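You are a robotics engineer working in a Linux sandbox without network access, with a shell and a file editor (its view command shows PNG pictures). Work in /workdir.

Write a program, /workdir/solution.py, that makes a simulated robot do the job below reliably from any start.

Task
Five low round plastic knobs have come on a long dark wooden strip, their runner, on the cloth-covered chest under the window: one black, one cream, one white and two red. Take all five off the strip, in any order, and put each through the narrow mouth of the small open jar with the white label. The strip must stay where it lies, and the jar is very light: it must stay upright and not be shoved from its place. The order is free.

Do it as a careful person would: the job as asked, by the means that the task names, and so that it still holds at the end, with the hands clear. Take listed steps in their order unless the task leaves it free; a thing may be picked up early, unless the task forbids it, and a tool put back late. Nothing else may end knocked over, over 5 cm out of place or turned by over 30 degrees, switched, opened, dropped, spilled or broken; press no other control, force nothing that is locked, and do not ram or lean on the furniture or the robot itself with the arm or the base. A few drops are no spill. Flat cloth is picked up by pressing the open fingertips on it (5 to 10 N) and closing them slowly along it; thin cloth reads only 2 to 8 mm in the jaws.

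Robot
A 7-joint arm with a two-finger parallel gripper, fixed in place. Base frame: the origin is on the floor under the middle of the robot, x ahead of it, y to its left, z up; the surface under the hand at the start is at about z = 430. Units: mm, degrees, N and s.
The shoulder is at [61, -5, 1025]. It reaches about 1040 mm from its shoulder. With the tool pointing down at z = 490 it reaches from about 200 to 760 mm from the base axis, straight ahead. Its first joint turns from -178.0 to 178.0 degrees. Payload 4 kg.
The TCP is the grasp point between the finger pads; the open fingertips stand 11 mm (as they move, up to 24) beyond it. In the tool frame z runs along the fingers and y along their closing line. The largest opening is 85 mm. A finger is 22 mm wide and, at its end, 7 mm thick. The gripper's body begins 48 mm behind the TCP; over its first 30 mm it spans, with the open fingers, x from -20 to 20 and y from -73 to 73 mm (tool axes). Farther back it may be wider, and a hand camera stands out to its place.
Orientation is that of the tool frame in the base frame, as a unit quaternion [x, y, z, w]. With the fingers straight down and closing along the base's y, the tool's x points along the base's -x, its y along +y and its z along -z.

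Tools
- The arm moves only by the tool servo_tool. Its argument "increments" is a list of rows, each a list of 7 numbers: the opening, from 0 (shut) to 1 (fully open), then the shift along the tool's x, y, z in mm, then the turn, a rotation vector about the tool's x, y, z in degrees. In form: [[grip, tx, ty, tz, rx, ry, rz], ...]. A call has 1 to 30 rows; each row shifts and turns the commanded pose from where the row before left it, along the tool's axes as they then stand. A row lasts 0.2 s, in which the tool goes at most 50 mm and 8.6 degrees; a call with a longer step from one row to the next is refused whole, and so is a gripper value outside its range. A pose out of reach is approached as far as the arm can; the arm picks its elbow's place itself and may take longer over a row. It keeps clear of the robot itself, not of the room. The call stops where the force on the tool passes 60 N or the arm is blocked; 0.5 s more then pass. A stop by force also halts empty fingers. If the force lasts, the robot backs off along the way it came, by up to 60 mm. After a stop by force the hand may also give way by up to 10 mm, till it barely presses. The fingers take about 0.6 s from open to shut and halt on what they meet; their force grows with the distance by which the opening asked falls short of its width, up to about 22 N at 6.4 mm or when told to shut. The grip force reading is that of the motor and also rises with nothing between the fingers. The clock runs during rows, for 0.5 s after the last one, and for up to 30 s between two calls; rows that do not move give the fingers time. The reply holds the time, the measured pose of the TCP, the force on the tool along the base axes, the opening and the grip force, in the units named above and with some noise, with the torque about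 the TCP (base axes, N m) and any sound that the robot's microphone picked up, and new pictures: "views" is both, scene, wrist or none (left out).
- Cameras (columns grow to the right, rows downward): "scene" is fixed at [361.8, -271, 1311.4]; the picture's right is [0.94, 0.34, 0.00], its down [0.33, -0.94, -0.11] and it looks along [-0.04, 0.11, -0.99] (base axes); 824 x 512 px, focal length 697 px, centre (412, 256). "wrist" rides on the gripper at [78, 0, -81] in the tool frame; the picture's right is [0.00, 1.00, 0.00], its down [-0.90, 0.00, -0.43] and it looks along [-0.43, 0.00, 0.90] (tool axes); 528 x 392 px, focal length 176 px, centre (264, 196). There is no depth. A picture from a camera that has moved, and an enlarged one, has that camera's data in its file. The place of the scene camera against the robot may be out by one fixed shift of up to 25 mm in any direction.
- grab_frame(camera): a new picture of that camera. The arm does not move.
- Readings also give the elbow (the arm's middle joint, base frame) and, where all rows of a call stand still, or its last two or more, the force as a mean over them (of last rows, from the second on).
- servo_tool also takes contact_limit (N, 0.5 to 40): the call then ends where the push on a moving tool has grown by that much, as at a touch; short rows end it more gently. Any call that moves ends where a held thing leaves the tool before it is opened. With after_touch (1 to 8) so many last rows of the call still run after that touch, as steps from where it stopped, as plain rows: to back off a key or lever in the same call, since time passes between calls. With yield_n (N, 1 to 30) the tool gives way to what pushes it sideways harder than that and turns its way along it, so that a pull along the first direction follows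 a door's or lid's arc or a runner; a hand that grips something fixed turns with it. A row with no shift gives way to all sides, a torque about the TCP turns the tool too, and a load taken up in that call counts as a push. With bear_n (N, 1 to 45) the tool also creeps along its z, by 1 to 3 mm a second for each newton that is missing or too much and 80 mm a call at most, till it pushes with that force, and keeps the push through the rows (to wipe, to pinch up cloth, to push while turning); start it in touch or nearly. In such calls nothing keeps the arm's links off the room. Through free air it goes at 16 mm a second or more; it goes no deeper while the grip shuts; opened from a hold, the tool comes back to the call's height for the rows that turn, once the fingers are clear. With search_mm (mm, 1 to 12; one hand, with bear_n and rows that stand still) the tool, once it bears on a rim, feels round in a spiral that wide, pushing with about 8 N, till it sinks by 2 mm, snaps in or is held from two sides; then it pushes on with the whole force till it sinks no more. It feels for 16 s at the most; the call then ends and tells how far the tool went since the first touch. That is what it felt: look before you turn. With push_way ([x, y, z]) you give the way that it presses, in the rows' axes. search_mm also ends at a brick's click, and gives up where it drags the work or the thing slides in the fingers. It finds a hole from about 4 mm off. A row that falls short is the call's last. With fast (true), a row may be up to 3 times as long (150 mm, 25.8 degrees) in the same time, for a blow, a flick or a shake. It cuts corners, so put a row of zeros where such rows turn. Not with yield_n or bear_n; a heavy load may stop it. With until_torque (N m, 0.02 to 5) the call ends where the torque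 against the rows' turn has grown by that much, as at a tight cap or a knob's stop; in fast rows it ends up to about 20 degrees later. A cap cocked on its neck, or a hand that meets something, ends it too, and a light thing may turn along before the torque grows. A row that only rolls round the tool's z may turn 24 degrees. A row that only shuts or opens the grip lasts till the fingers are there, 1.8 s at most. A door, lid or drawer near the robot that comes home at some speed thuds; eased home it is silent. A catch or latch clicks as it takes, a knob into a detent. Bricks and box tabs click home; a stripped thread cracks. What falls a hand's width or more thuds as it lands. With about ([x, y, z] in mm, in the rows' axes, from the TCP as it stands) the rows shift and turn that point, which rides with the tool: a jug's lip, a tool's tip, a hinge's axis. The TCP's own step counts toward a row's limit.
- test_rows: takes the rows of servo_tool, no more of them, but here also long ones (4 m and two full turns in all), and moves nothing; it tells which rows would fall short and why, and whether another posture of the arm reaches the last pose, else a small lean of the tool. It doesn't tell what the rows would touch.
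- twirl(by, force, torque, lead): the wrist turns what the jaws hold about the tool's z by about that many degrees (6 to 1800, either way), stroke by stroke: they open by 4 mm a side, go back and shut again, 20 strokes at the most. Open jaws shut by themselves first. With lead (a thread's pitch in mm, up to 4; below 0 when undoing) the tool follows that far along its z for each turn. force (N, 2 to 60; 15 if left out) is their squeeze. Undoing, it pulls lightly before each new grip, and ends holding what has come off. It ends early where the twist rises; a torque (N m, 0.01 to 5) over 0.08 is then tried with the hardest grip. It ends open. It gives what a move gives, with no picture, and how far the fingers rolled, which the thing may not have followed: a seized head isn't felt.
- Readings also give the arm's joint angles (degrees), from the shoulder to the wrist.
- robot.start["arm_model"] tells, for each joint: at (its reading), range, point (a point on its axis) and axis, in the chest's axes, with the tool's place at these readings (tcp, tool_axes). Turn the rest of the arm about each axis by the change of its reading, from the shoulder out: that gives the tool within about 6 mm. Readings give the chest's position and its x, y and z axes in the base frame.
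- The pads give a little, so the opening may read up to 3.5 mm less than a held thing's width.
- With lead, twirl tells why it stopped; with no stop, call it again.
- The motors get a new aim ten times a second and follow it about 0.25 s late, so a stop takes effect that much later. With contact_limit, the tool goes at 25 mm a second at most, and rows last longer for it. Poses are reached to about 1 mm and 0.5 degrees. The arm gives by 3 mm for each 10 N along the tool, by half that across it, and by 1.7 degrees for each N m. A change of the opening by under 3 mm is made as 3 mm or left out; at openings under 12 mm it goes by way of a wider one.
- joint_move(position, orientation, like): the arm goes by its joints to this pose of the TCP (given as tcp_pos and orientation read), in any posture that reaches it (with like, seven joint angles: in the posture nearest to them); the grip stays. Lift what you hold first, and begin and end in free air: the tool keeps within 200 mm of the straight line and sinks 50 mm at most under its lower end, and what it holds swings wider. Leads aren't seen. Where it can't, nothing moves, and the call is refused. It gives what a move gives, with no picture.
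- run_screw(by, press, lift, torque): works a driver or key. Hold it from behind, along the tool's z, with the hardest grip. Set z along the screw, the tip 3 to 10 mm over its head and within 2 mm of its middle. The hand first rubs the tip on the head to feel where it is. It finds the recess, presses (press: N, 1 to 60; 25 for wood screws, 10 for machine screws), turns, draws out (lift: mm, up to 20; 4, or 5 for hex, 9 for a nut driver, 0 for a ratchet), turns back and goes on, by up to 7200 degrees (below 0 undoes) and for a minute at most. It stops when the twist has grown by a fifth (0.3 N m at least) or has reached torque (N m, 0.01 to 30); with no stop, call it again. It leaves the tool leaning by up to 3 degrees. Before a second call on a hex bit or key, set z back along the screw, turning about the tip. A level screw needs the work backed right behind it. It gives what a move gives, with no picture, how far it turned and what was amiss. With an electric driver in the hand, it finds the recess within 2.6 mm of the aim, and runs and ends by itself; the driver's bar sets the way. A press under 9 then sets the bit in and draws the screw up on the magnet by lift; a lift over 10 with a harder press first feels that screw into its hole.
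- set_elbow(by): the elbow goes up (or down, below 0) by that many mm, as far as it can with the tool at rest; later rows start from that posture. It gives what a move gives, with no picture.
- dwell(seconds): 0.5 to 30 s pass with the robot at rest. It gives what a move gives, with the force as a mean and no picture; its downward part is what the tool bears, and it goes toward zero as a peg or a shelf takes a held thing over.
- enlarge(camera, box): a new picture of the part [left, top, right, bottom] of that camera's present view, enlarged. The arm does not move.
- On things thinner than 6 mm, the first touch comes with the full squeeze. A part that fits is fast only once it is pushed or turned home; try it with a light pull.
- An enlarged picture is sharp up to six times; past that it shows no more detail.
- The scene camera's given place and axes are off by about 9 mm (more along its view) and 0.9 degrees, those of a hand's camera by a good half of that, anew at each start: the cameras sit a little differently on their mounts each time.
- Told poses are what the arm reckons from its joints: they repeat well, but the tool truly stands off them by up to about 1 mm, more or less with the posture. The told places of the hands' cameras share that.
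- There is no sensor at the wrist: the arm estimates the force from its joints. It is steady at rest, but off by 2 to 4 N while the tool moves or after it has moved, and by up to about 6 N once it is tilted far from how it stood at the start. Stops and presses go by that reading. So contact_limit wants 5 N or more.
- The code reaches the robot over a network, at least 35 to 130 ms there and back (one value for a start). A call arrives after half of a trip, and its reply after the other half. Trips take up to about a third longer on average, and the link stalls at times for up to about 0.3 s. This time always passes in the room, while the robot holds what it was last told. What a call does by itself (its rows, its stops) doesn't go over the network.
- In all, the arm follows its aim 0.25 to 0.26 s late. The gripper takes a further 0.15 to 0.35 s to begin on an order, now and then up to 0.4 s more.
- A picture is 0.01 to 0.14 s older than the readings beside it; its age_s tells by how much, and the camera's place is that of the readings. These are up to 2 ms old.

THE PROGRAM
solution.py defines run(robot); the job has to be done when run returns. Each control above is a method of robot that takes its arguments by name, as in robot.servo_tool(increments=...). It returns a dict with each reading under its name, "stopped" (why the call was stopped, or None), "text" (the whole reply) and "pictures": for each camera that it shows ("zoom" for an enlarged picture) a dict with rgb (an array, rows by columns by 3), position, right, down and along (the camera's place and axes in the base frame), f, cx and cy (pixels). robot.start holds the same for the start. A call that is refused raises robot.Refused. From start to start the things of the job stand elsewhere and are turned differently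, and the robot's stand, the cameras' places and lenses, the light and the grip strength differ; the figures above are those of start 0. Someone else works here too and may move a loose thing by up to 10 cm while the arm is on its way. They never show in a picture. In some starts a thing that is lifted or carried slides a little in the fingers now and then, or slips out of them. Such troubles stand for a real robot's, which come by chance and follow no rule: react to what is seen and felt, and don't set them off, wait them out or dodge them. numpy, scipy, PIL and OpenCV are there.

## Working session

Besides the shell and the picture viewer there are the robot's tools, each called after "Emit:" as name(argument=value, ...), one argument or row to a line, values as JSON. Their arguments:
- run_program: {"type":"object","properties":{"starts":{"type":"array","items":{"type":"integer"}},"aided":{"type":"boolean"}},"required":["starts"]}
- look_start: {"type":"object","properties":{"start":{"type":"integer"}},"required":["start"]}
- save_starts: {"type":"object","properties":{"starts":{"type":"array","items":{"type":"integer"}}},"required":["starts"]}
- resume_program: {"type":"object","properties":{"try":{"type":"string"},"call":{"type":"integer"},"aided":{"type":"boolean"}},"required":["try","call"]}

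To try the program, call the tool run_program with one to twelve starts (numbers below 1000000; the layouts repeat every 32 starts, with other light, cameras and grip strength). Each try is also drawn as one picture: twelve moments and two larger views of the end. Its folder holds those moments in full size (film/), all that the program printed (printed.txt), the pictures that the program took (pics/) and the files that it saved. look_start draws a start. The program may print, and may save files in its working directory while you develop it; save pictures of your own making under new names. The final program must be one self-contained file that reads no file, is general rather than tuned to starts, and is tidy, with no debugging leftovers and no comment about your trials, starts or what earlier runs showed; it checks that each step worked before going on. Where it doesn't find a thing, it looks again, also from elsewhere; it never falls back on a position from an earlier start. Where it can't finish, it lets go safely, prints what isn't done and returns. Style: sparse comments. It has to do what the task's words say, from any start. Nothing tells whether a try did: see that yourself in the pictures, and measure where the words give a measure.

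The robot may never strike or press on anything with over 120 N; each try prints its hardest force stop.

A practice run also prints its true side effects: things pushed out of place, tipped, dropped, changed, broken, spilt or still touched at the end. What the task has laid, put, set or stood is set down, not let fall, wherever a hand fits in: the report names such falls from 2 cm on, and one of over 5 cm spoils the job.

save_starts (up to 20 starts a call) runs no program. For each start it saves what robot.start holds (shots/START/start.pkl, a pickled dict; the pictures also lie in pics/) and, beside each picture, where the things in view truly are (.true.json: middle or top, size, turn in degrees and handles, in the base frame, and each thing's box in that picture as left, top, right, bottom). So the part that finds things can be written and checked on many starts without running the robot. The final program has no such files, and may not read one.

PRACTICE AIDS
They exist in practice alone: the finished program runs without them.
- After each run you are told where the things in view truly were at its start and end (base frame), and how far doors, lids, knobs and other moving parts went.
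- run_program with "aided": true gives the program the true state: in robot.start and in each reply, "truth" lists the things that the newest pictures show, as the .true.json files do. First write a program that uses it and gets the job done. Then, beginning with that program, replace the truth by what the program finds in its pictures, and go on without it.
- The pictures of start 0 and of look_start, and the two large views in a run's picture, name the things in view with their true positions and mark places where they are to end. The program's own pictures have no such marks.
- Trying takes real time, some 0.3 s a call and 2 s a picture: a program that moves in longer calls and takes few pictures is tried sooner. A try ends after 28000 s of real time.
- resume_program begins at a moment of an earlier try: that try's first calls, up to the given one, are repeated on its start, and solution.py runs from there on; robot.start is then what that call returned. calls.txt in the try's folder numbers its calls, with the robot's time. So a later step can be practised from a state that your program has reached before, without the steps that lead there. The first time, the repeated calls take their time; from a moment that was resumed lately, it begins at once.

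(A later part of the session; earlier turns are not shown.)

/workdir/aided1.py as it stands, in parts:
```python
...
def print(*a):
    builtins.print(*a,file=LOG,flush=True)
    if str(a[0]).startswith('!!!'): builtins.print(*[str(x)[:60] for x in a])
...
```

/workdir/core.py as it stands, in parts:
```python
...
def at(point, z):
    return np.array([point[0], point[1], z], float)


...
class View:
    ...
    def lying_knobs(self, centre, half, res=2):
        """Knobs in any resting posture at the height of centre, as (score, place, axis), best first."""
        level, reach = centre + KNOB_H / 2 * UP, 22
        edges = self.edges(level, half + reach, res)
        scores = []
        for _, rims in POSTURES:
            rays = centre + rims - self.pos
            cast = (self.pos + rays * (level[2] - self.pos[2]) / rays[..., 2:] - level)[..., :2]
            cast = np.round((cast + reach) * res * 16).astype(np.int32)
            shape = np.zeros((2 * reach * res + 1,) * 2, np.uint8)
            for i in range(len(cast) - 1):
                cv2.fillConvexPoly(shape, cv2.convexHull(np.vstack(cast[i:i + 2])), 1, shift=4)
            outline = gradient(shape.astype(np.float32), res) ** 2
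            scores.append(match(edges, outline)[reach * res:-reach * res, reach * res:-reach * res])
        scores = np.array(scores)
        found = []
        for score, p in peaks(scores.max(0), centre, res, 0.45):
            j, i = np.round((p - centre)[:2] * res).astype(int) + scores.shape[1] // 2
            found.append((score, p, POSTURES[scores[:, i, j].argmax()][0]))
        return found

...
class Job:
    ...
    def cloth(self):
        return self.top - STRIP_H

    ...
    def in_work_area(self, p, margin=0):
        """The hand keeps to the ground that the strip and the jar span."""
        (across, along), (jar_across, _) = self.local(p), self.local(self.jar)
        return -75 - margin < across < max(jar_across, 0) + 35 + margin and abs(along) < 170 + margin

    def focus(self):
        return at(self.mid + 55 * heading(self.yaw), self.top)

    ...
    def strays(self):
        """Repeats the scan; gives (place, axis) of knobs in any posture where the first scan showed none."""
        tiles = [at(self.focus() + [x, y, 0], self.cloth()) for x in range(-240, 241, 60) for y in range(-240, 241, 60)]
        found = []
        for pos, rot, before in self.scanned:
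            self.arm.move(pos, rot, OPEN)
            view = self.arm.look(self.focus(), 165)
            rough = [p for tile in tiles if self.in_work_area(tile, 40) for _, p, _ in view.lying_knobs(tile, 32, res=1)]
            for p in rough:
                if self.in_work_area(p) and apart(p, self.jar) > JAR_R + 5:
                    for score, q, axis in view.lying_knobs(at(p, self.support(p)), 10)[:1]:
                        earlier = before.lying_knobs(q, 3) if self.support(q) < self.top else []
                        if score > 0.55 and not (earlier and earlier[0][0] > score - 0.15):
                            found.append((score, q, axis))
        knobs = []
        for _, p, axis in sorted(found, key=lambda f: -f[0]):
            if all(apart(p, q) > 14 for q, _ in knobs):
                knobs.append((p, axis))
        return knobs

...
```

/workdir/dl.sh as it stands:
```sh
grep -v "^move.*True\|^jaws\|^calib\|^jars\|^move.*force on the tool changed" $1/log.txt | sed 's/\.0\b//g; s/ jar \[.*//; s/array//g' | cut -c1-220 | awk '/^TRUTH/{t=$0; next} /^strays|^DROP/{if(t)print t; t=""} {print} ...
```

View /workdir/runs/015_start115/film.png

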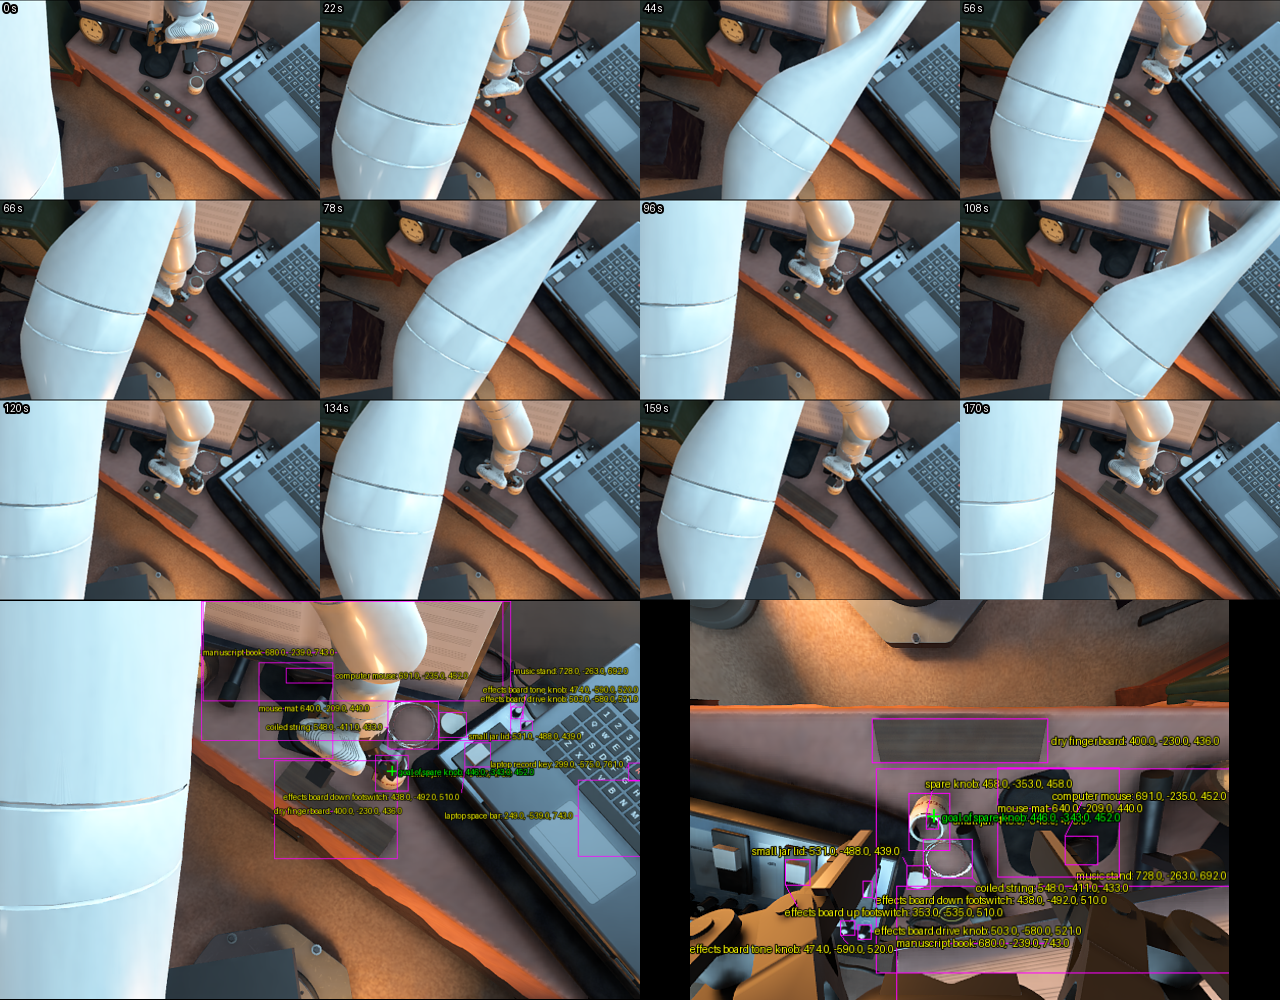

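Emit:
run_program(
  starts=[110,111,112,113,114],
  aided=true,
)

```text
start 110: the program ran to its end; ended at 205 s after 102 calls; force stops 0; side effects: none; picture: runs/016_start110/film.png
truly, at the start (base frame, mm): spare knob middle [538.0, -91.0, 449.0], turned -45.0 degrees; small jar middle [517.0, -273.0, 473.0], turned -134.0 degrees; spare knob middle [504.0, -125.0, 449.0], turned -45.0 degrees; spare knob middle [470.0, -159.0, 449.0], turned -45.0 degrees; spare knob middle [436.0, -193.0, 449.0], turned -45.0 degrees; spare knob middle [402.0, -227.0, 449.0], turned -45.0 degrees; manuscript book middle [750.0, -168.0, 743.0], turned -116.0 degrees; music stand middle [799.0, -192.0, 692.0], turned -116.0 degrees; hygrometer middle [795.0, 73.0, 496.0], turned -127.0 degrees; green amp power switch middle [784.0, 310.0, 543.0], turned to 12.0 degrees (shut -12.0, open 12.0); green amp master knob middle [794.0, 353.0, 542.0], turned to 90.0 degrees (shut 0.0, open 300.0); mouse mat middle [711.0, -139.0, 440.0], turned -118.0 degrees
truly, at the end (base frame, mm): spare knob middle [538.0, -91.0, 449.0], turned -45.0 degrees; small jar middle [517.0, -273.0, 473.0], turned -134.0 degrees; spare knob middle [504.0, -125.0, 449.0], turned -45.0 degrees; spare knob middle [509.0, -272.0, 441.0], turned -10.0 degrees; spare knob middle [527.0, -266.0, 441.0], turned -136.0 degrees; spare knob middle [400.0, -229.0, 449.0], turned -45.0 degrees; dry fingerboard middle [470.0, -159.0, 436.0], turned -135.0 degrees; manuscript book middle [750.0, -168.0, 743.0], turned -116.0 degrees; music stand middle [799.0, -192.0, 692.0], turned -116.0 degrees; mouse mat middle [711.0, -139.0, 440.0], turned -118.0 degrees; coiled string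 middle [618.0, -341.0, 433.0], turned -135.0 degrees; effects board up footswitch middle [424.0, -464.0, 510.0], slid to -0.0 (shut 0.0, open 3.0); computer mouse middle [762.0, -165.0, 452.0], turned -100.0 degrees; effects cable middle [529.0, -544.0, 567.0]; tape measure middle [714.0, -422.0, 447.0], turned -115.0 degrees; effects board rhythm footswitch middle [339.0, -507.0, 510.0], slid to -0.0 (shut 0.0, open 3.0)
truly, parts that move: green amp power switch turns from -12 (shut) to 12 (open) degrees: 12 at the start, 12 to 12 on the way, 12 at the end; green amp master knob turns from 0 (shut) to 300 (open) degrees: 90 at the start, 90 to 90 on the way, 90 at the end; effects board down footswitch slides from 0 (shut) to 3 (open) mm: -0 at the start, -0 to -0 on the way, -0 at the end; effects board drive knob turns from 0 (shut) to 300 (open) degrees: 150 at the start, 150 to 150 on the way, 150 at the end; effects board up footswitch slides from 0 (shut) to 3 (open) mm: -0 at the start, -0 to -0 on the way, -0 at the end; effects board rhythm footswitch slides from 0 (shut) to 3 (open) mm: -0 at the start, -0 to -0 on the way, -0 at the end
Stopped: test
Not done: 3 of the 5 knobs could not be seen or felt to go into the jar.

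start 111: the program ran to its end; ended at 197 s after 103 calls; force stops 0; side effects: none; picture: runs/016_start111/film.png
truly, at the start (base frame, mm): spare knob middle [467.0, -162.0, 449.0], turned -45.0 degrees; small jar middle [446.0, -343.0, 473.0], turned -134.0 degrees; spare knob middle [433.0, -196.0, 449.0], turned -45.0 degrees; spare knob middle [400.0, -230.0, 449.0], turned -45.0 degrees; spare knob middle [366.0, -264.0, 449.0], turned -45.0 degrees; spare knob middle [332.0, -298.0, 449.0], turned -45.0 degrees; laptop space bar middle [249.0, -539.0, 743.0], slid to -0.0 (shut 0.0, open 2.0); laptop middle [229.0, -584.0, 743.0], turned -153.0 degrees; effects board down footswitch middle [438.0, -492.0, 510.0], slid to -0.0 (shut 0.0, open 3.0); dry fingerboard middle [400.0, -230.0, 436.0], turned -135.0 degrees; manuscript book middle [680.0, -239.0, 743.0], turned -116.0 degrees; effects board up footswitch middle [353.0, -535.0, 510.0], slid to -0.0 (shut 0.0, open 3.0); effects board rhythm footswitch middle [268.0, -578.0, 510.0], slid to -0.0 (shut 0.0, open 3.0); music stand middle [728.0, -263.0, 692.0], turned -116.0 degrees; effects cable middle [458.0, -615.0, 567.0]; effects board tone knob middle [474.0, -590.0, 520.0], turned to 150.0 degrees (shut 0.0, open 300.0)
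truly, at the end (base frame, mm): spare knob middle [467.0, -162.0, 449.0], turned -45.0 degrees; small jar middle [446.0, -343.0, 473.0], turned -134.0 degrees; spare knob middle [433.0, -196.0, 449.0], turned -45.0 degrees; spare knob middle [399.0, -227.0, 449.0], turned -45.0 degrees; spare knob middle [457.0, -331.0, 443.0], turned -42.0 degrees; spare knob middle [435.0, -348.0, 443.0], turned -177.0 degrees; dry fingerboard middle [400.0, -230.0, 436.0], turned -135.0 degrees; effects board down footswitch middle [438.0, -492.0, 510.0], slid to -0.0 (shut 0.0, open 3.0); manuscript book middle [680.0, -239.0, 743.0], turned -116.0 degrees; music stand middle [728.0, -263.0, 692.0], turned -116.0 degrees; mouse mat middle [640.0, -209.0, 440.0], turned -118.0 degrees; coiled string middle [548.0, -411.0, 433.0], turned -135.0 degrees; effects board up footswitch middle [353.0, -535.0, 510.0], slid to -0.0 (shut 0.0, open 3.0); computer mouse middle [691.0, -235.0, 452.0], turned -100.0 degrees; laptop space bar middle [249.0, -539.0, 743.0], slid to -0.0 (shut 0.0, open 2.0); effects board drive knob middle [503.0, -580.0, 521.0], turned to 150.0 degrees (shut 0.0, open 300.0)
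truly, parts that move: laptop space bar slides from 0 (shut) to 2 (open) mm: -0 at the start, -0 to -0 on the way, -0 at the end; effects board down footswitch slides from 0 (shut) to 3 (open) mm: -0 at the start, -0 to -0 on the way, -0 at the end; effects board up footswitch slides from 0 (shut) to 3 (open) mm: -0 at the start, -0 to -0 on the way, -0 at the end; effects board rhythm footswitch slides from 0 (shut) to 3 (open) mm: -0 at the start, -0 to -0 on the way, -0 at the end; effects board tone knob turns from 0 (shut) to 300 (open) degrees: 150 at the start, 150 to 150 on the way, 150 at the end; effects board loop footswitch slides from 0 (shut) to 3 (open) mm: -0 at the start, -0 to -0 on the way, -0 at the end; effects board drive knob turns from 0 (shut) to 300 (open) degrees: 150 at the start, 150 to 150 on the way, 150 at the end; effects board level knob turns from 0 (shut) to 300 (open) degrees: 150 at the start, 150 to 150 on the way, 150 at the end
Stopped: test
Not done: 3 of the 5 knobs could not be seen or felt to go into the jar.

start 112: the program ran to its end; ended at 198 s after 103 calls; force stops 0; side effects: none; picture: runs/016_start112/film.png
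truly, at the start (base frame, mm): spare knob middle [503.0, -197.0, 449.0], turned -45.0 degrees; small jar middle [481.0, -379.0, 473.0], turned -134.0 degrees; spare knob middle [469.0, -231.0, 449.0], turned -45.0 degrees; spare knob middle [435.0, -265.0, 449.0], turned -45.0 degrees; spare knob middle [401.0, -299.0, 449.0], turned -45.0 degrees; spare knob middle [367.0, -333.0, 449.0], turned -45.0 degrees; laptop space bar middle [285.0, -574.0, 743.0], slid to -0.0 (shut 0.0, open 2.0); laptop middle [265.0, -620.0, 743.0], turned -153.0 degrees; manuscript book middle [715.0, -274.0, 743.0], turned -116.0 degrees; effects board down footswitch middle [473.0, -527.0, 510.0], slid to -0.0 (shut 0.0, open 3.0); effects cable middle [494.0, -650.0, 567.0]; dry fingerboard middle [435.0, -265.0, 436.0], turned -135.0 degrees; music stand middle [763.0, -298.0, 692.0], turned -116.0 degrees; effects board tone knob middle [510.0, -626.0, 520.0], turned to 150.0 degrees (shut 0.0, open 300.0); effects board drive knob middle [538.0, -616.0, 521.0], turned to 150.0 degrees (shut 0.0, open 300.0); effects board level knob middle [485.0, -643.0, 521.0], turned to 150.0 degrees (shut 0.0, open 300.0)
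truly, at the end (base frame, mm): spare knob middle [503.0, -197.0, 449.0], turned -45.0 degrees; small jar middle [481.0, -379.0, 473.0], turned -134.0 degrees; spare knob middle [469.0, -231.0, 449.0], turned -45.0 degrees; spare knob middle [482.0, -385.0, 443.0], turned -148.0 degrees; spare knob middle [489.0, -369.0, 441.0], turned -40.0 degrees; spare knob middle [367.0, -333.0, 449.0], turned -45.0 degrees; dry fingerboard middle [435.0, -265.0, 436.0], turned -135.0 degrees; manuscript book middle [715.0, -274.0, 743.0], turned -116.0 degrees; music stand middle [763.0, -298.0, 692.0], turned -116.0 degrees; mouse mat middle [676.0, -245.0, 440.0], turned -118.0 degrees; coiled string middle [583.0, -447.0, 433.0], turned -135.0 degrees; effects board up footswitch middle [388.0, -570.0, 510.0], slid to -0.0 (shut 0.0, open 3.0); computer mouse middle [726.0, -271.0, 452.0], turned -100.0 degrees; effects board drive knob middle [538.0, -616.0, 521.0], turned to 150.0 degrees (shut 0.0, open 300.0); effects board tone knob middle [510.0, -626.0, 520.0], turned to 150.0 degrees (shut 0.0, open 300.0); effects cable middle [494.0, -650.0, 567.0]
truly, parts that move: laptop space bar slides from 0 (shut) to 2 (open) mm: -0 at the start, -0 to -0 on the way, -0 at the end; effects board down footswitch slides from 0 (shut) to 3 (open) mm: -0 at the start, -0 to -0 on the way, -0 at the end; effects board tone knob turns from 0 (shut) to 300 (open) degrees: 150 at the start, 150 to 150 on the way, 150 at the end; effects board drive knob turns from 0 (shut) to 300 (open) degrees: 150 at the start, 150 to 150 on the way, 150 at the end; effects board level knob turns from 0 (shut) to 300 (open) degrees: 150 at the start, 150 to 150 on the way, 150 at the end; effects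 board up footswitch slides from 0 (shut) to 3 (open) mm: -0 at the start, -0 to -0 on the way, -0 at the end; effects board rhythm footswitch slides from 0 (shut) to 3 (open) mm: -0 at the start, -0 to -0 on the way, -0 at the end; effects board rate knob turns from 0 (shut) to 300 (open) degrees: 150 at the start, 150 to 150 on the way, 150 at the end
Stopped: test
Not done: 3 of the 5 knobs could not be seen or felt to go into the jar.

start 113: the program ran to its end; ended at 205 s after 103 calls; force stops 0; side effects: none; picture: runs/016_start113/film.png
truly, at the start (base frame, mm): spare knob middle [538.0, -162.0, 449.0], turned -45.0 degrees; small jar middle [517.0, -343.0, 473.0], turned -134.0 degrees; spare knob middle [504.0, -196.0, 449.0], turned -45.0 degrees; spare knob middle [470.0, -230.0, 449.0], turned -45.0 degrees; spare knob middle [436.0, -264.0, 449.0], turned -45.0 degrees; spare knob middle [402.0, -298.0, 449.0], turned -45.0 degrees; laptop space bar middle [320.0, -539.0, 743.0], slid to -0.0 (shut 0.0, open 2.0); laptop middle [300.0, -584.0, 743.0], turned -153.0 degrees; laptop stand middle [313.0, -650.0, 602.0], turned -153.0 degrees; effects board middle [351.0, -657.0, 500.0], turned -153.0 degrees; effects board down footswitch middle [508.0, -492.0, 510.0], slid to -0.0 (shut 0.0, open 3.0); effects cable middle [529.0, -615.0, 567.0]; padded sleeve middle [343.0, -641.0, 449.0], turned -153.0 degrees; effects board level knob middle [520.0, -607.0, 521.0], turned to 150.0 degrees (shut 0.0, open 300.0); effects board tone knob middle [545.0, -590.0, 520.0], turned to 150.0 degrees (shut 0.0, open 300.0); effects board drive knob middle [574.0, -580.0, 521.0], turned to 150.0 degrees (shut 0.0, open 300.0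)
truly, at the end (base frame, mm): spare knob middle [538.0, -162.0, 449.0], turned -45.0 degrees; small jar middle [517.0, -343.0, 473.0], turned -134.0 degrees; spare knob middle [504.0, -196.0, 449.0], turned -45.0 degrees; spare knob middle [520.0, -328.0, 443.0], turned -42.0 degrees; spare knob middle [508.0, -353.0, 441.0], turned -47.0 degrees; spare knob middle [404.0, -298.0, 449.0], turned -48.0 degrees; dry fingerboard middle [470.0, -230.0, 436.0], turned -135.0 degrees; effects board down footswitch middle [508.0, -492.0, 510.0], slid to -0.0 (shut 0.0, open 3.0); manuscript book middle [750.0, -239.0, 743.0], turned -116.0 degrees; music stand middle [799.0, -263.0, 692.0], turned -116.0 degrees; mouse mat middle [711.0, -209.0, 440.0], turned -118.0 degrees; coiled string middle [619.0, -411.0, 433.0], turned -135.0 degrees; effects board up footswitch middle [424.0, -535.0, 510.0], slid to -0.0 (shut 0.0, open 3.0); small jar lid middle [601.0, -488.0, 439.0], turned -135.0 degrees; computer mouse middle [762.0, -235.0, 452.0], turned -100.0 degrees; effects board drive knob middle [574.0, -580.0, 521.0], turned to 150.0 degrees (shut 0.0, open 300.0)
truly, parts that move: laptop space bar slides from 0 (shut) to 2 (open) mm: -0 at the start, -0 to -0 on the way, -0 at the end; effects board down footswitch slides from 0 (shut) to 3 (open) mm: -0 at the start, -0 to -0 on the way, -0 at the end; effects board level knob turns from 0 (shut) to 300 (open) degrees: 150 at the start, 150 to 150 on the way, 150 at the end; effects board tone knob turns from 0 (shut) to 300 (open) degrees: 150 at the start, 150 to 150 on the way, 150 at the end; effects board drive knob turns from 0 (shut) to 300 (open) degrees: 150 at the start, 150 to 150 on the way, 150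 at the end; effects board rhythm footswitch slides from 0 (shut) to 3 (open) mm: -0 at the start, -0 to -0 on the way, -0 at the end; effects board loop footswitch slides from 0 (shut) to 3 (open) mm: -0 at the start, -0 to -0 on the way, -0 at the end; effects board up footswitch slides from 0 (shut) to 3 (open) mm: -0 at the start, -0 to -0 on the way, -0 at the end
Stopped: test
Not done: 3 of the 5 knobs could not be seen or felt to go into the jar.

start 114: the program ran to its end; ended at 208 s after 103 calls; force stops 0; side effects: none; picture: runs/016_start114/film.png
truly, at the start (base frame, mm): spare knob middle [538.0, -91.0, 449.0], turned -45.0 degrees; small jar middle [517.0, -272.0, 473.0], turned -134.0 degrees; spare knob middle [504.0, -125.0, 449.0], turned -45.0 degrees; spare knob middle [470.0, -159.0, 449.0], turned -45.0 degrees; spare knob middle [436.0, -193.0, 449.0], turned -45.0 degrees; spare knob middle [402.0, -227.0, 449.0], turned -45.0 degrees; manuscript book middle [750.0, -168.0, 743.0], turned -116.0 degrees; dry fingerboard middle [470.0, -159.0, 436.0], turned -135.0 degrees; music stand middle [799.0, -192.0, 692.0], turned -116.0 degrees; hygrometer middle [795.0, 73.0, 496.0], turned -127.0 degrees
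truly, at the end (base frame, mm): spare knob middle [538.0, -91.0, 449.0], turned -45.0 degrees; small jar middle [517.0, -272.0, 473.0], turned -134.0 degrees; spare knob middle [504.0, -125.0, 449.0], turned -45.0 degrees; spare knob middle [528.0, -276.0, 443.0], turned -1.0 degrees; spare knob middle [510.0, -276.0, 441.0], turned 0.0 degrees; spare knob middle [403.0, -227.0, 449.0], turned -45.0 degrees; dry fingerboard middle [470.0, -159.0, 436.0], turned -135.0 degrees; effects board down footswitch middle [508.0, -421.0, 510.0], slid to -0.0 (shut 0.0, open 3.0); manuscript book middle [750.0, -168.0, 743.0], turned -116.0 degrees; music stand middle [799.0, -192.0, 692.0], turned -116.0 degrees; mouse mat middle [711.0, -139.0, 440.0], turned -118.0 degrees; coiled string middle [619.0, -341.0, 433.0], turned -135.0 degrees; effects board up footswitch middle [424.0, -464.0, 510.0], slid to -0.0 (shut 0.0, open 3.0); computer mouse middle [762.0, -165.0, 452.0], turned -100.0 degrees; laptop space bar middle [320.0, -468.0, 743.0], slid to -0.0 (shut 0.0, open 2.0); effects board drive knob middle [574.0, -510.0, 521.0], turned to 150.0 degrees (shut 0.0, open 300.0)
truly, parts that move: laptop space bar slides from 0 (shut) to 2 (open) mm: -0 at the start, -0 to -0 on the way, -0 at the end; laptop record key slides from 0 (shut) to 2 (open) mm: -0 at the start, -0 to -0 on the way, -0 at the end; effects board down footswitch slides from 0 (shut) to 3 (open) mm: -0 at the start, -0 to -0 on the way, -0 at the end; effects board up footswitch slides from 0 (shut) to 3 (open) mm: -0 at the start, -0 to -0 on the way, -0 at the end; effects board drive knob turns from 0 (shut) to 300 (open) degrees: 150 at the start, 150 to 150 on the way, 150 at the end;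 effects board tone knob turns from 0 (shut) to 300 (open) degrees: 150 at the start, 150 to 150 on the way, 150 at the end; effects board level knob turns from 0 (shut) to 300 (open) degrees: 150 at the start, 150 to 150 on the way, 150 at the end; effects board rate knob turns from 0 (shut) to 300 (open) degrees: 150 at the start, 150 to 150 on the way, 150 at the end
Stopped: test
Not done: 3 of the 5 knobs could not be seen or felt to go into the jar.
```

```bash
cd /workdir && for s in 110 111 112 113 114; do echo == $s; grep "^ROW\|^FJ [1-8] \|^put_back\|^search_jar\|^move.*False\|^pick False" runs/016_start$s/log.txt | sed 's/array//g' | cut -c1-170; done
```

```text
== 110
ROW 1 True [ 467.4 -154.2  442. ] -44.65528000679752
ROW 2 True [ 475.  -148.7  442. ] -44.92589167852166
ROW 3 True [ 467.5 -154.2  442. ] -44.66123919098396
ROW 4 True [ 472.1 -149.3  442. ] -44.85164241714209
ROW 5 True [ 467.4 -154.2  442. ] -44.66722481400363
ROW 6 True [ 472.9 -152.3  442. ] -44.924841715314294
ROW 7 True [ 467.4 -154.2  442. ] -44.648633218281006
ROW 8 True [ 488.9 -129.8  442. ] -45.130638219694795
FJ 1 True [ 517.3 -274.7  498. ]
FJ 2 True [ 517.2 -274.8  498. ]
FJ 3 True [ 516.9 -274.5  498. ]
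FJ 4 True [ 517.5 -275.   498. ]
FJ 5 True [ 517.2 -275.3  498. ]
FJ 6 True [ 516.8 -274.5  498. ]
FJ 7 True [ 517.5 -275.   498. ]
search_jar None () jar [ 517.5 -275.   498. ] top 442.0 yaw -44.9
move [ 436.6 -194.8  424.8] False t94.2 e[-0.1  0.1 40. ] g37.6 F[0.2, 1.9, 0.1] j7 100.3 stopped in row 23: the force on the tool changed b 
FJ 8 True [ 517.  -274.6  498. ]
move [ 470.4 -161.1  471.4] False t140.7 e[2.  0.7 0. ] g15.5 F[0.6, -0.4, 0.8] j7 97.3 stopped in row 28: the force on the tool changed b 
put_back None () jar [ 516.6 -274.2  498. ] top 442.0 yaw -44.9
move [ 402.9 -229.3  470.4] False t196.2 e[-1.1 -0.8  0.3] g16.0 F[1.2, -0.2, 0.7] j7 91.8 stopped in row 28: the force on the tool changed b 
put_back None () jar [ 516.3 -274.   498. ] top 442.0 yaw -44.9
== 111
ROW 1 True [ 423.1 -245.9  442. ] -44.18669671360496
ROW 2 True [ 388.5 -247.3  442. ] -44.63595322218807
ROW 3 True [ 423.1 -245.9  442. ] -44.18310219908979
ROW 4 True [ 391.3 -249.2  442. ] -44.48352030756154
ROW 5 True [ 423.1 -245.9  442. ] -44.18790679141877
ROW 6 True [ 392.4 -246.8  442. ] -44.28971030523106
ROW 7 True [ 423.2 -245.9  442. ] -44.164003738447484
ROW 8 True [ 407.  -233.8  442. ] -44.366030061373834
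FJ 1 True [ 448.1 -342.2  498. ]
FJ 2 True [ 448.  -342.2  498. ]
FJ 3 True [ 447.8 -341.5  498. ]
FJ 4 True [ 447.9 -342.2  498. ]
FJ 5 True [ 448.2 -342.5  498. ]
FJ 6 True [ 447.4 -342.5  498. ]
FJ 7 True [ 448.3 -342.6  498. ]
search_jar None () jar [ 448.3 -342.6  498. ] top 442.0 yaw -44.7
move [ 366.5 -261.8  424.8] False t86.9 e[ 0.1  0.5 39.7] g37.6 F[1.6, -0.3, 2.1] j7 -93.9 stopped in row 25: the force on the tool changed b 
FJ 8 True [ 448.  -342.1  497.7]
put_back None () jar [ 447.3 -341.5  497.7] top 441.7 yaw -44.7
put_back None () jar [ 447.3 -341.7  497.7] top 441.7 yaw -44.7
== 112
ROW 1 True [ 420.8 -265.   442. ] -44.20735848145809
ROW 2 True [ 433.2 -266.4  442. ] -45.27191423226655
ROW 3 True [ 420.8 -265.   442. ] -44.20243301401725
ROW 4 True [ 433.1 -266.3  442. ] -45.12943777911116
ROW 5 True [ 420.8 -265.   442. ] -44.21876059684127
ROW 6 True [ 415.5 -283.8  442. ] -45.04265077176214
ROW 7 True [ 420.8 -265.   442. ] -44.178075030620185
ROW 8 True [ 433.5 -265.6  442. ] -45.060295334874965
FJ 1 True [ 480.4 -379.3  498. ]
FJ 2 True [ 480.4 -379.   498. ]
FJ 3 True [ 480.  -378.5  498. ]
FJ 4 True [ 479.9 -379.2  498. ]
FJ 5 True [ 480.2 -379.7  498. ]
FJ 6 True [ 479.8 -379.4  498. ]
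FJ 7 True [ 480.1 -379.6  498. ]
search_jar None () jar [ 480.1 -379.6  498. ] top 442.0 yaw -45.2
move [ 399.4 -298.8  424.8] False t84.8 e[-0.1  0.5 39.5] g36.7 F[-0.1, 0.0, 1.3] j7 -115.4 stopped in row 24: the force on the tool changed b 
FJ 8 True [ 480.  -379.1  497.5]
put_back None () jar [ 480.  -378.5  497.5] top 441.5 yaw -45.2
put_back None () jar [ 479.5 -378.4  497.5] top 441.5 yaw -45.2
== 113
ROW 1 True [ 473.9 -218.8  442. ] -45.055262742944606
ROW 2 False None None
ROW 3 True [ 473.9 -218.9  442. ] -45.050371116576684
ROW 4 False None None
ROW 5 True [ 473.9 -218.8  442. ] -45.06223565990264
ROW 6 False None None
ROW 7 True [ 473.9 -218.8  442. ] -45.044754964351874
ROW 8 True [ 459.2 -242.7  442. ] -44.72574890694608
FJ 1 True [ 515.5 -343.6  498. ]
FJ 2 True [ 515.3 -343.1  498. ]
FJ 3 True [ 515.8 -343.6  498. ]
FJ 4 True [ 515.7 -343.8  498. ]
FJ 5 True [ 515.9 -343.6  498. ]
FJ 6 True [ 515.8 -343.7  498. ]
FJ 7 True [ 515.7 -343.2  498. ]
search_jar None () jar [ 515.7 -343.2  498. ] top 442.0 yaw -44.8
move [ 434.6 -264.2  424.8] False t93.0 e[ 0.7  0.2 39.8] g37.7 F[-0.9, -0.2, 2.4] j7 -131.2 stopped in row 24: the force on the tool changed b 
FJ 8 True [ 515.8 -343.8  497.8]
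put_back None () jar [ 514.8 -343.6  497.8] top 441.8 yaw -44.8
move [ 401.  -298.6  470.8] False t196.4 e[1.9 0.3 2.4] g15.1 F[-1.0, -0.7, 1.3] j7 -124.6 stopped in row 28: the force on the tool changed b 
put_back None () jar [ 514.7 -343.5  497.8] top 441.8 yaw -44.8
== 114
ROW 1 True [ 470.7 -151.3  442. ] -45.157933665711454
ROW 2 True [ 469.  -160.6  442. ] -45.04300042418628
ROW 3 True [ 470.7 -151.3  442. ] -45.16432422425855
ROW 4 True [ 469.8 -160.5  442. ] -44.9949903172135
ROW 5 True [ 470.7 -151.3  442. ] -45.142443069752446
ROW 6 True [ 469.6 -160.   442. ] -45.019326462668886
ROW 7 True [ 470.7 -151.3  442. ] -45.1572714441238
ROW 8 True [ 468.1 -159.3  442. ] -45.46550064257384
FJ 1 True [ 517.3 -273.2  498. ]
FJ 2 True [ 517.4 -273.   498. ]
FJ 3 True [ 517.5 -272.9  498. ]
FJ 4 True [ 517.1 -273.1  498. ]
FJ 5 True [ 517.2 -273.   498. ]
FJ 6 True [ 517.4 -273.   498. ]
FJ 7 True [ 517.  -273.4  498. ]
search_jar None () jar [ 517.  -273.4  498. ] top 442.0 yaw -45.0
move [ 437.  -193.   424.8] False t96.3 e[ 0.6 -0.2 40.1] g37.8 F[-1.2, -1.6, 0.9] j7 121.8 stopped in row 25: the force on the tool changed b 
FJ 8 True [ 517.6 -273.1  498.1]
put_back None () jar [ 517.1 -272.1  498.1] top 442.1 yaw -45.0
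put_back None () jar [ 517.1 -272.3  498.1] top 442.1 yaw -45.0
```

```bash
cd /workdir && python - <<'E'
s=open('core.py').read()
old=s[s.index("        tiles = [at(self.focus()"):s.index("        found = []\n        for pos, rot, before")]
new='''        steps = range(-240, 241, 60)
        tiles = [at(self.focus() + [x, y, 0], self.cloth()) for x in steps for y in steps]
        tiles = [tile for tile in tiles if self.in_work_area(tile, 40)]
'''
s=s.replace(old,new)
s=s.replace("rough = [p for tile in tiles if self.in_work_area(tile, 40) for _, p, _ in view.lying_knobs(tile, 32, res=1)]","rough = [p for tile in tiles for _, p, _ in view.lying_knobs(tile, 32, res=1)]")
open('core.py','w').write(s)
E
awk 'length>120' core.py; sed -n 386,412p core.py; cp core.py solution.py; python -c "import solution; print('ok')"; grep -n "open(\|truth\|pickle" solution.py; md5sum solution.py
```

```text
                if self.support(p) == z and self.in_work_area(p) and apart(p, self.jar) > JAR_R + 5]

    def strays(self):
        """Repeats the scan; gives (place, axis) of knobs in any posture where the first scan showed none."""
        steps = range(-240, 241, 60)
        tiles = [at(self.focus() + [x, y, 0], self.cloth()) for x in steps for y in steps]
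        tiles = [tile for tile in tiles if self.in_work_area(tile, 40)]
        found = []
        for pos, rot, before in self.scanned:
            self.arm.move(pos, rot, OPEN)
            view = self.arm.look(self.focus(), 165)
            rough = [p for tile in tiles for _, p, _ in view.lying_knobs(tile, 32, res=1)]
            for p in rough:
                if self.in_work_area(p) and apart(p, self.jar) > JAR_R + 5:
                    for score, q, axis in view.lying_knobs(at(p, self.support(p)), 10)[:1]:
                        earlier = before.lying_knobs(q, 3) if self.support(q) < self.top else []
                        if score > 0.55 and not (earlier and earlier[0][0] > score - 0.15):
                            found.append((score, q, axis))
        knobs = []
        for _, p, axis in sorted(found, key=lambda f: -f[0]):
            if all(apart(p, q) > 14 for q, _ in knobs):
                knobs.append((p, axis))
        return knobs

    def misses(self, p):
        return sum(apart(p, q) < 15 for q in self.missed)

ok
d4edc62b8298498049274e416290e722  solution.py
```

Emit:
run_program(
  starts=[122,123,124,125,126,127,128,129,130,131,132,133],
)

```text
start 122: the program ran to its end; ended at 174 s after 107 calls; force stops 0; side effects: none; picture: runs/017_start122/film.png
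truly, at the start (base frame, mm): spare knob middle [538.0, -91.0, 449.0], turned -45.0 degrees; small jar middle [517.0, -273.0, 473.0], turned -134.0 degrees; spare knob middle [504.0, -125.0, 449.0], turned -45.0 degrees; spare knob middle [470.0, -159.0, 449.0], turned -45.0 degrees; spare knob middle [436.0, -193.0, 449.0], turned -45.0 degrees; spare knob middle [402.0, -227.0, 449.0], turned -45.0 degrees; manuscript book middle [750.0, -168.0, 743.0], turned -116.0 degrees; music stand middle [799.0, -192.0, 692.0], turned -116.0 degrees; dry fingerboard middle [470.0, -159.0, 436.0], turned -135.0 degrees; mouse mat middle [711.0, -139.0, 440.0], turned -118.0 degrees; effects board down footswitch middle [508.0, -421.0, 510.0], slid to -0.0 (shut 0.0, open 3.0); computer mouse middle [762.0, -165.0, 452.0], turned -100.0 degrees; coiled string middle [619.0, -340.0, 432.0], turned -135.0 degrees; laptop space bar middle [320.0, -468.0, 743.0], slid to -0.0 (shut 0.0, open 2.0); effects board up footswitch middle [424.0, -464.0, 510.0], slid to -0.0 (shut 0.0, open 3.0); small jar lid middle [601.0, -417.0, 439.0], turned -135.0 degrees
truly, at the end (base frame, mm): spare knob middle [527.0, -276.0, 458.0], turned -34.0 degrees; small jar middle [517.0, -273.0, 473.0], turned -134.0 degrees; spare knob middle [528.0, -279.0, 441.0], turned -159.0 degrees; spare knob middle [521.0, -261.0, 441.0], turned -56.0 degrees; spare knob middle [504.0, -263.0, 448.0], turned 129.0 degrees; dry fingerboard middle [470.0, -159.0, 436.0], turned -135.0 degrees; manuscript book middle [750.0, -169.0, 743.0], turned -116.0 degrees; music stand middle [799.0, -192.0, 692.0], turned -116.0 degrees; mouse mat middle [711.0, -139.0, 440.0], turned -118.0 degrees; coiled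 string middle [618.0, -341.0, 433.0], turned -135.0 degrees; effects board up footswitch middle [424.0, -464.0, 510.0], slid to -0.0 (shut 0.0, open 3.0); small jar lid middle [601.0, -418.0, 439.0], turned -134.0 degrees; computer mouse middle [762.0, -165.0, 452.0], turned -100.0 degrees; laptop space bar middle [320.0, -468.0, 743.0], slid to -0.0 (shut 0.0, open 2.0); effects cable middle [529.0, -544.0, 567.0]; tape measure middle [714.0, -422.0, 447.0], turned -115.0 degrees
truly, parts that move: effects board down footswitch slides from 0 (shut) to 3 (open) mm: -0 at the start, -0 to -0 on the way, -0 at the end; laptop space bar slides from 0 (shut) to 2 (open) mm: -0 at the start, -0 to -0 on the way, -0 at the end; effects board up footswitch slides from 0 (shut) to 3 (open) mm: -0 at the start, -0 to -0 on the way, -0 at the end; effects board drive knob turns from 0 (shut) to 300 (open) degrees: 150 at the start, 150 to 150 on the way, 150 at the end; effects board tone knob turns from 0 (shut) to 300 (open) degrees: 150 at the start, 150 to 150 on the way, 150 at the end; effects board level knob turns from 0 (shut) to 300 (open) degrees: 150 at the start, 150 to 150 on the way, 150 at the end; effects board rate knob turns from 0 (shut) to 300 (open) degrees: 150 at the start, 150 to 150 on the way, 150 at the end
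All five knobs are in the jar.

start 123: the program ran to its end; ended at 171 s after 101 calls; force stops 0; side effects: none; picture: runs/017_start123/film.png
truly, at the start (base frame, mm): spare knob middle [538.0, -162.0, 449.0], turned -45.0 degrees; small jar middle [517.0, -343.0, 473.0], turned -134.0 degrees; spare knob middle [504.0, -196.0, 449.0], turned -45.0 degrees; spare knob middle [470.0, -230.0, 449.0], turned -45.0 degrees; spare knob middle [436.0, -264.0, 449.0], turned -45.0 degrees; spare knob middle [402.0, -298.0, 449.0], turned -45.0 degrees; manuscript book middle [750.0, -239.0, 743.0], turned -116.0 degrees; music stand middle [799.0, -263.0, 692.0], turned -116.0 degrees; dry fingerboard middle [470.0, -230.0, 436.0], turned -135.0 degrees; mouse mat middle [711.0, -209.0, 440.0], turned -118.0 degrees; computer mouse middle [762.0, -235.0, 452.0], turned -100.0 degrees; effects board down footswitch middle [508.0, -492.0, 510.0], slid to -0.0 (shut 0.0, open 3.0); coiled string middle [619.0, -411.0, 432.0], turned -135.0 degrees; laptop space bar middle [320.0, -539.0, 743.0], slid to -0.0 (shut 0.0, open 2.0); small jar lid middle [601.0, -488.0, 439.0], turned -135.0 degrees; hygrometer middle [795.0, 2.0, 496.0], turned -127.0 degrees
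truly, at the end (base frame, mm): spare knob middle [532.0, -344.0, 448.0], turned -78.0 degrees; small jar middle [517.0, -343.0, 473.0], turned -134.0 degrees; spare knob middle [521.0, -358.0, 443.0], turned -10.0 degrees; dry fingerboard middle [470.0, -230.0, 436.0], turned -135.0 degrees; manuscript book middle [750.0, -239.0, 743.0], turned -116.0 degrees; music stand middle [799.0, -263.0, 692.0], turned -116.0 degrees; mouse mat middle [711.0, -209.0, 440.0], turned -118.0 degrees; coiled string middle [619.0, -411.0, 433.0], turned -135.0 degrees; effects board up footswitch middle [424.0, -535.0, 510.0], slid to -0.0 (shut 0.0, open 3.0); small jar lid middle [601.0, -488.0, 439.0], turned -134.0 degrees; computer mouse middle [762.0, -235.0, 452.0], turned -100.0 degrees; laptop space bar middle [320.0, -539.0, 743.0], slid to -0.0 (shut 0.0, open 2.0); effects cable middle [529.0, -615.0, 567.0]; tape measure middle [714.0, -492.0, 447.0], turned -115.0 degrees; effects board rhythm footswitch middle [339.0, -578.0, 510.0], slid to -0.0 (shut 0.0, open 3.0); laptop middle [300.0, -584.0, 743.0], turned -153.0 degrees
truly, parts that move: effects board down footswitch slides from 0 (shut) to 3 (open) mm: -0 at the start, -0 to -0 on the way, -0 at the end; laptop space bar slides from 0 (shut) to 2 (open) mm: -0 at the start, -0 to -0 on the way, -0 at the end; effects board up footswitch slides from 0 (shut) to 3 (open) mm: -0 at the start, -0 to -0 on the way, -0 at the end; effects board drive knob turns from 0 (shut) to 300 (open) degrees: 150 at the start, 150 to 150 on the way, 150 at the end; effects board tone knob turns from 0 (shut) to 300 (open) degrees: 150 at the start, 150 to 150 on the way, 150 at the end; effects board level knob turns from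 0 (shut) to 300 (open) degrees: 150 at the start, 150 to 150 on the way, 150 at the end; effects board rate knob turns from 0 (shut) to 300 (open) degrees: 150 at the start, 150 to 150 on the way, 150 at the end; effects board rhythm footswitch slides from 0 (shut) to 3 (open) mm: -0 at the start, -0 to -0 on the way, -0 at the end
All five knobs are in the jar.

start 124: the program ran to its end; ended at 178 s after 107 calls; force stops 0; side effects: none; picture: runs/017_start124/film.png
truly, at the start (base frame, mm): spare knob middle [538.0, -91.0, 449.0], turned -45.0 degrees; small jar middle [517.0, -272.0, 473.0], turned -134.0 degrees; spare knob middle [504.0, -125.0, 449.0], turned -45.0 degrees; spare knob middle [470.0, -159.0, 449.0], turned -45.0 degrees; spare knob middle [436.0, -193.0, 449.0], turned -45.0 degrees; spare knob middle [402.0, -227.0, 449.0], turned -45.0 degrees; effects board down footswitch middle [508.0, -421.0, 510.0], slid to -0.0 (shut 0.0, open 3.0); manuscript book middle [750.0, -168.0, 743.0], turned -116.0 degrees; laptop middle [300.0, -514.0, 743.0], turned -153.0 degrees; dry fingerboard middle [470.0, -159.0, 436.0], turned -135.0 degrees; music stand middle [799.0, -192.0, 692.0], turned -116.0 degrees; effects cable middle [529.0, -544.0, 567.0]; effects board tone knob middle [545.0, -520.0, 520.0], turned to 150.0 degrees (shut 0.0, open 300.0); effects board drive knob middle [574.0, -510.0, 521.0], turned to 150.0 degrees (shut 0.0, open 300.0); coiled string middle [619.0, -340.0, 432.0], turned -135.0 degrees; effects board level knob middle [520.0, -537.0, 521.0], turned to 150.0 degrees (shut 0.0, open 300.0)
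truly, at the end (base frame, mm): spare knob middle [512.0, -271.0, 461.0], turned -44.0 degrees; small jar middle [516.0, -273.0, 473.0], turned -134.0 degrees; spare knob middle [522.0, -283.0, 443.0], turned -4.0 degrees; dry fingerboard middle [470.0, -159.0, 436.0], turned -135.0 degrees; effects board down footswitch middle [508.0, -421.0, 510.0], slid to -0.0 (shut 0.0, open 3.0); manuscript book middle [750.0, -168.0, 743.0], turned -116.0 degrees; music stand middle [799.0, -192.0, 692.0], turned -116.0 degrees; mouse mat middle [711.0, -139.0, 440.0], turned -118.0 degrees; coiled string middle [618.0, -341.0, 433.0], turned -135.0 degrees; effects board up footswitch middle [424.0, -464.0, 510.0], slid to -0.0 (shut 0.0, open 3.0); small jar lid middle [601.0, -418.0, 439.0], turned -134.0 degrees; computer mouse middle [762.0, -165.0, 452.0], turned -100.0 degrees; laptop space bar middle [320.0, -468.0, 743.0], slid to -0.0 (shut 0.0, open 2.0); effects board drive knob middle [574.0, -510.0, 521.0], turned to 150.0 degrees (shut 0.0, open 300.0); effects board tone knob middle [545.0, -520.0, 520.0], turned to 150.0 degrees (shut 0.0, open 300.0); laptop record key middle [370.0, -504.0, 761.0], slid to -0.0 (shut 0.0, open 2.0)
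truly, parts that move: effects board down footswitch slides from 0 (shut) to 3 (open) mm: -0 at the start, -0 to -0 on the way, -0 at the end; effects board tone knob turns from 0 (shut) to 300 (open) degrees: 150 at the start, 150 to 150 on the way, 150 at the end; effects board drive knob turns from 0 (shut) to 300 (open) degrees: 150 at the start, 150 to 150 on the way, 150 at the end; effects board level knob turns from 0 (shut) to 300 (open) degrees: 150 at the start, 150 to 150 on the way, 150 at the end; effects board rate knob turns from 0 (shut) to 300 (open) degrees: 150 at the start, 150 to 150 on the way, 150 at the end; effects board up footswitch slides from 0 (shut) to 3 (open) mm: -0 at the start, -0 to -0 on the way, -0 at the end; laptop space bar slides from 0 (shut) to 2 (open) mm: -0 at the start, -0 to -0 on the way, -0 at the end; laptop record key slides from 0 (shut) to 2 (open) mm: -0 at the start, -0 to -0 on the way, -0 at the end
All five knobs are in the jar.

start 125: the program ran to its end; ended at 175 s after 100 calls; force stops 0; side effects: none; picture: runs/017_start125/film.png
truly, at the start (base frame, mm): spare knob middle [538.0, -91.0, 449.0], turned -45.0 degrees; small jar middle [517.0, -273.0, 473.0], turned -134.0 degrees; spare knob middle [504.0, -125.0, 449.0], turned -45.0 degrees; spare knob middle [470.0, -159.0, 449.0], turned -45.0 degrees; spare knob middle [436.0, -193.0, 449.0], turned -45.0 degrees; spare knob middle [402.0, -227.0, 449.0], turned -45.0 degrees; laptop space bar middle [320.0, -468.0, 743.0], slid to -0.0 (shut 0.0, open 2.0); laptop middle [300.0, -514.0, 743.0], turned -153.0 degrees; laptop record key middle [370.0, -504.0, 761.0], slid to -0.0 (shut 0.0, open 2.0); laptop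 enter key middle [213.0, -572.0, 758.0], slid to -0.0 (shut 0.0, open 2.0); laptop stand middle [313.0, -579.0, 602.0], turned -153.0 degrees; laptop lid middle [382.0, -677.0, 916.0], turned to 134.1 degrees (shut 0.0, open 136.0); effects board down footswitch middle [508.0, -421.0, 510.0], slid to -0.0 (shut 0.0, open 3.0); effects cable middle [529.0, -544.0, 567.0]; effects board middle [351.0, -586.0, 500.0], turned -153.0 degrees; effects board level knob middle [520.0, -537.0, 521.0], turned to 150.0 degrees (shut 0.0, open 300.0)
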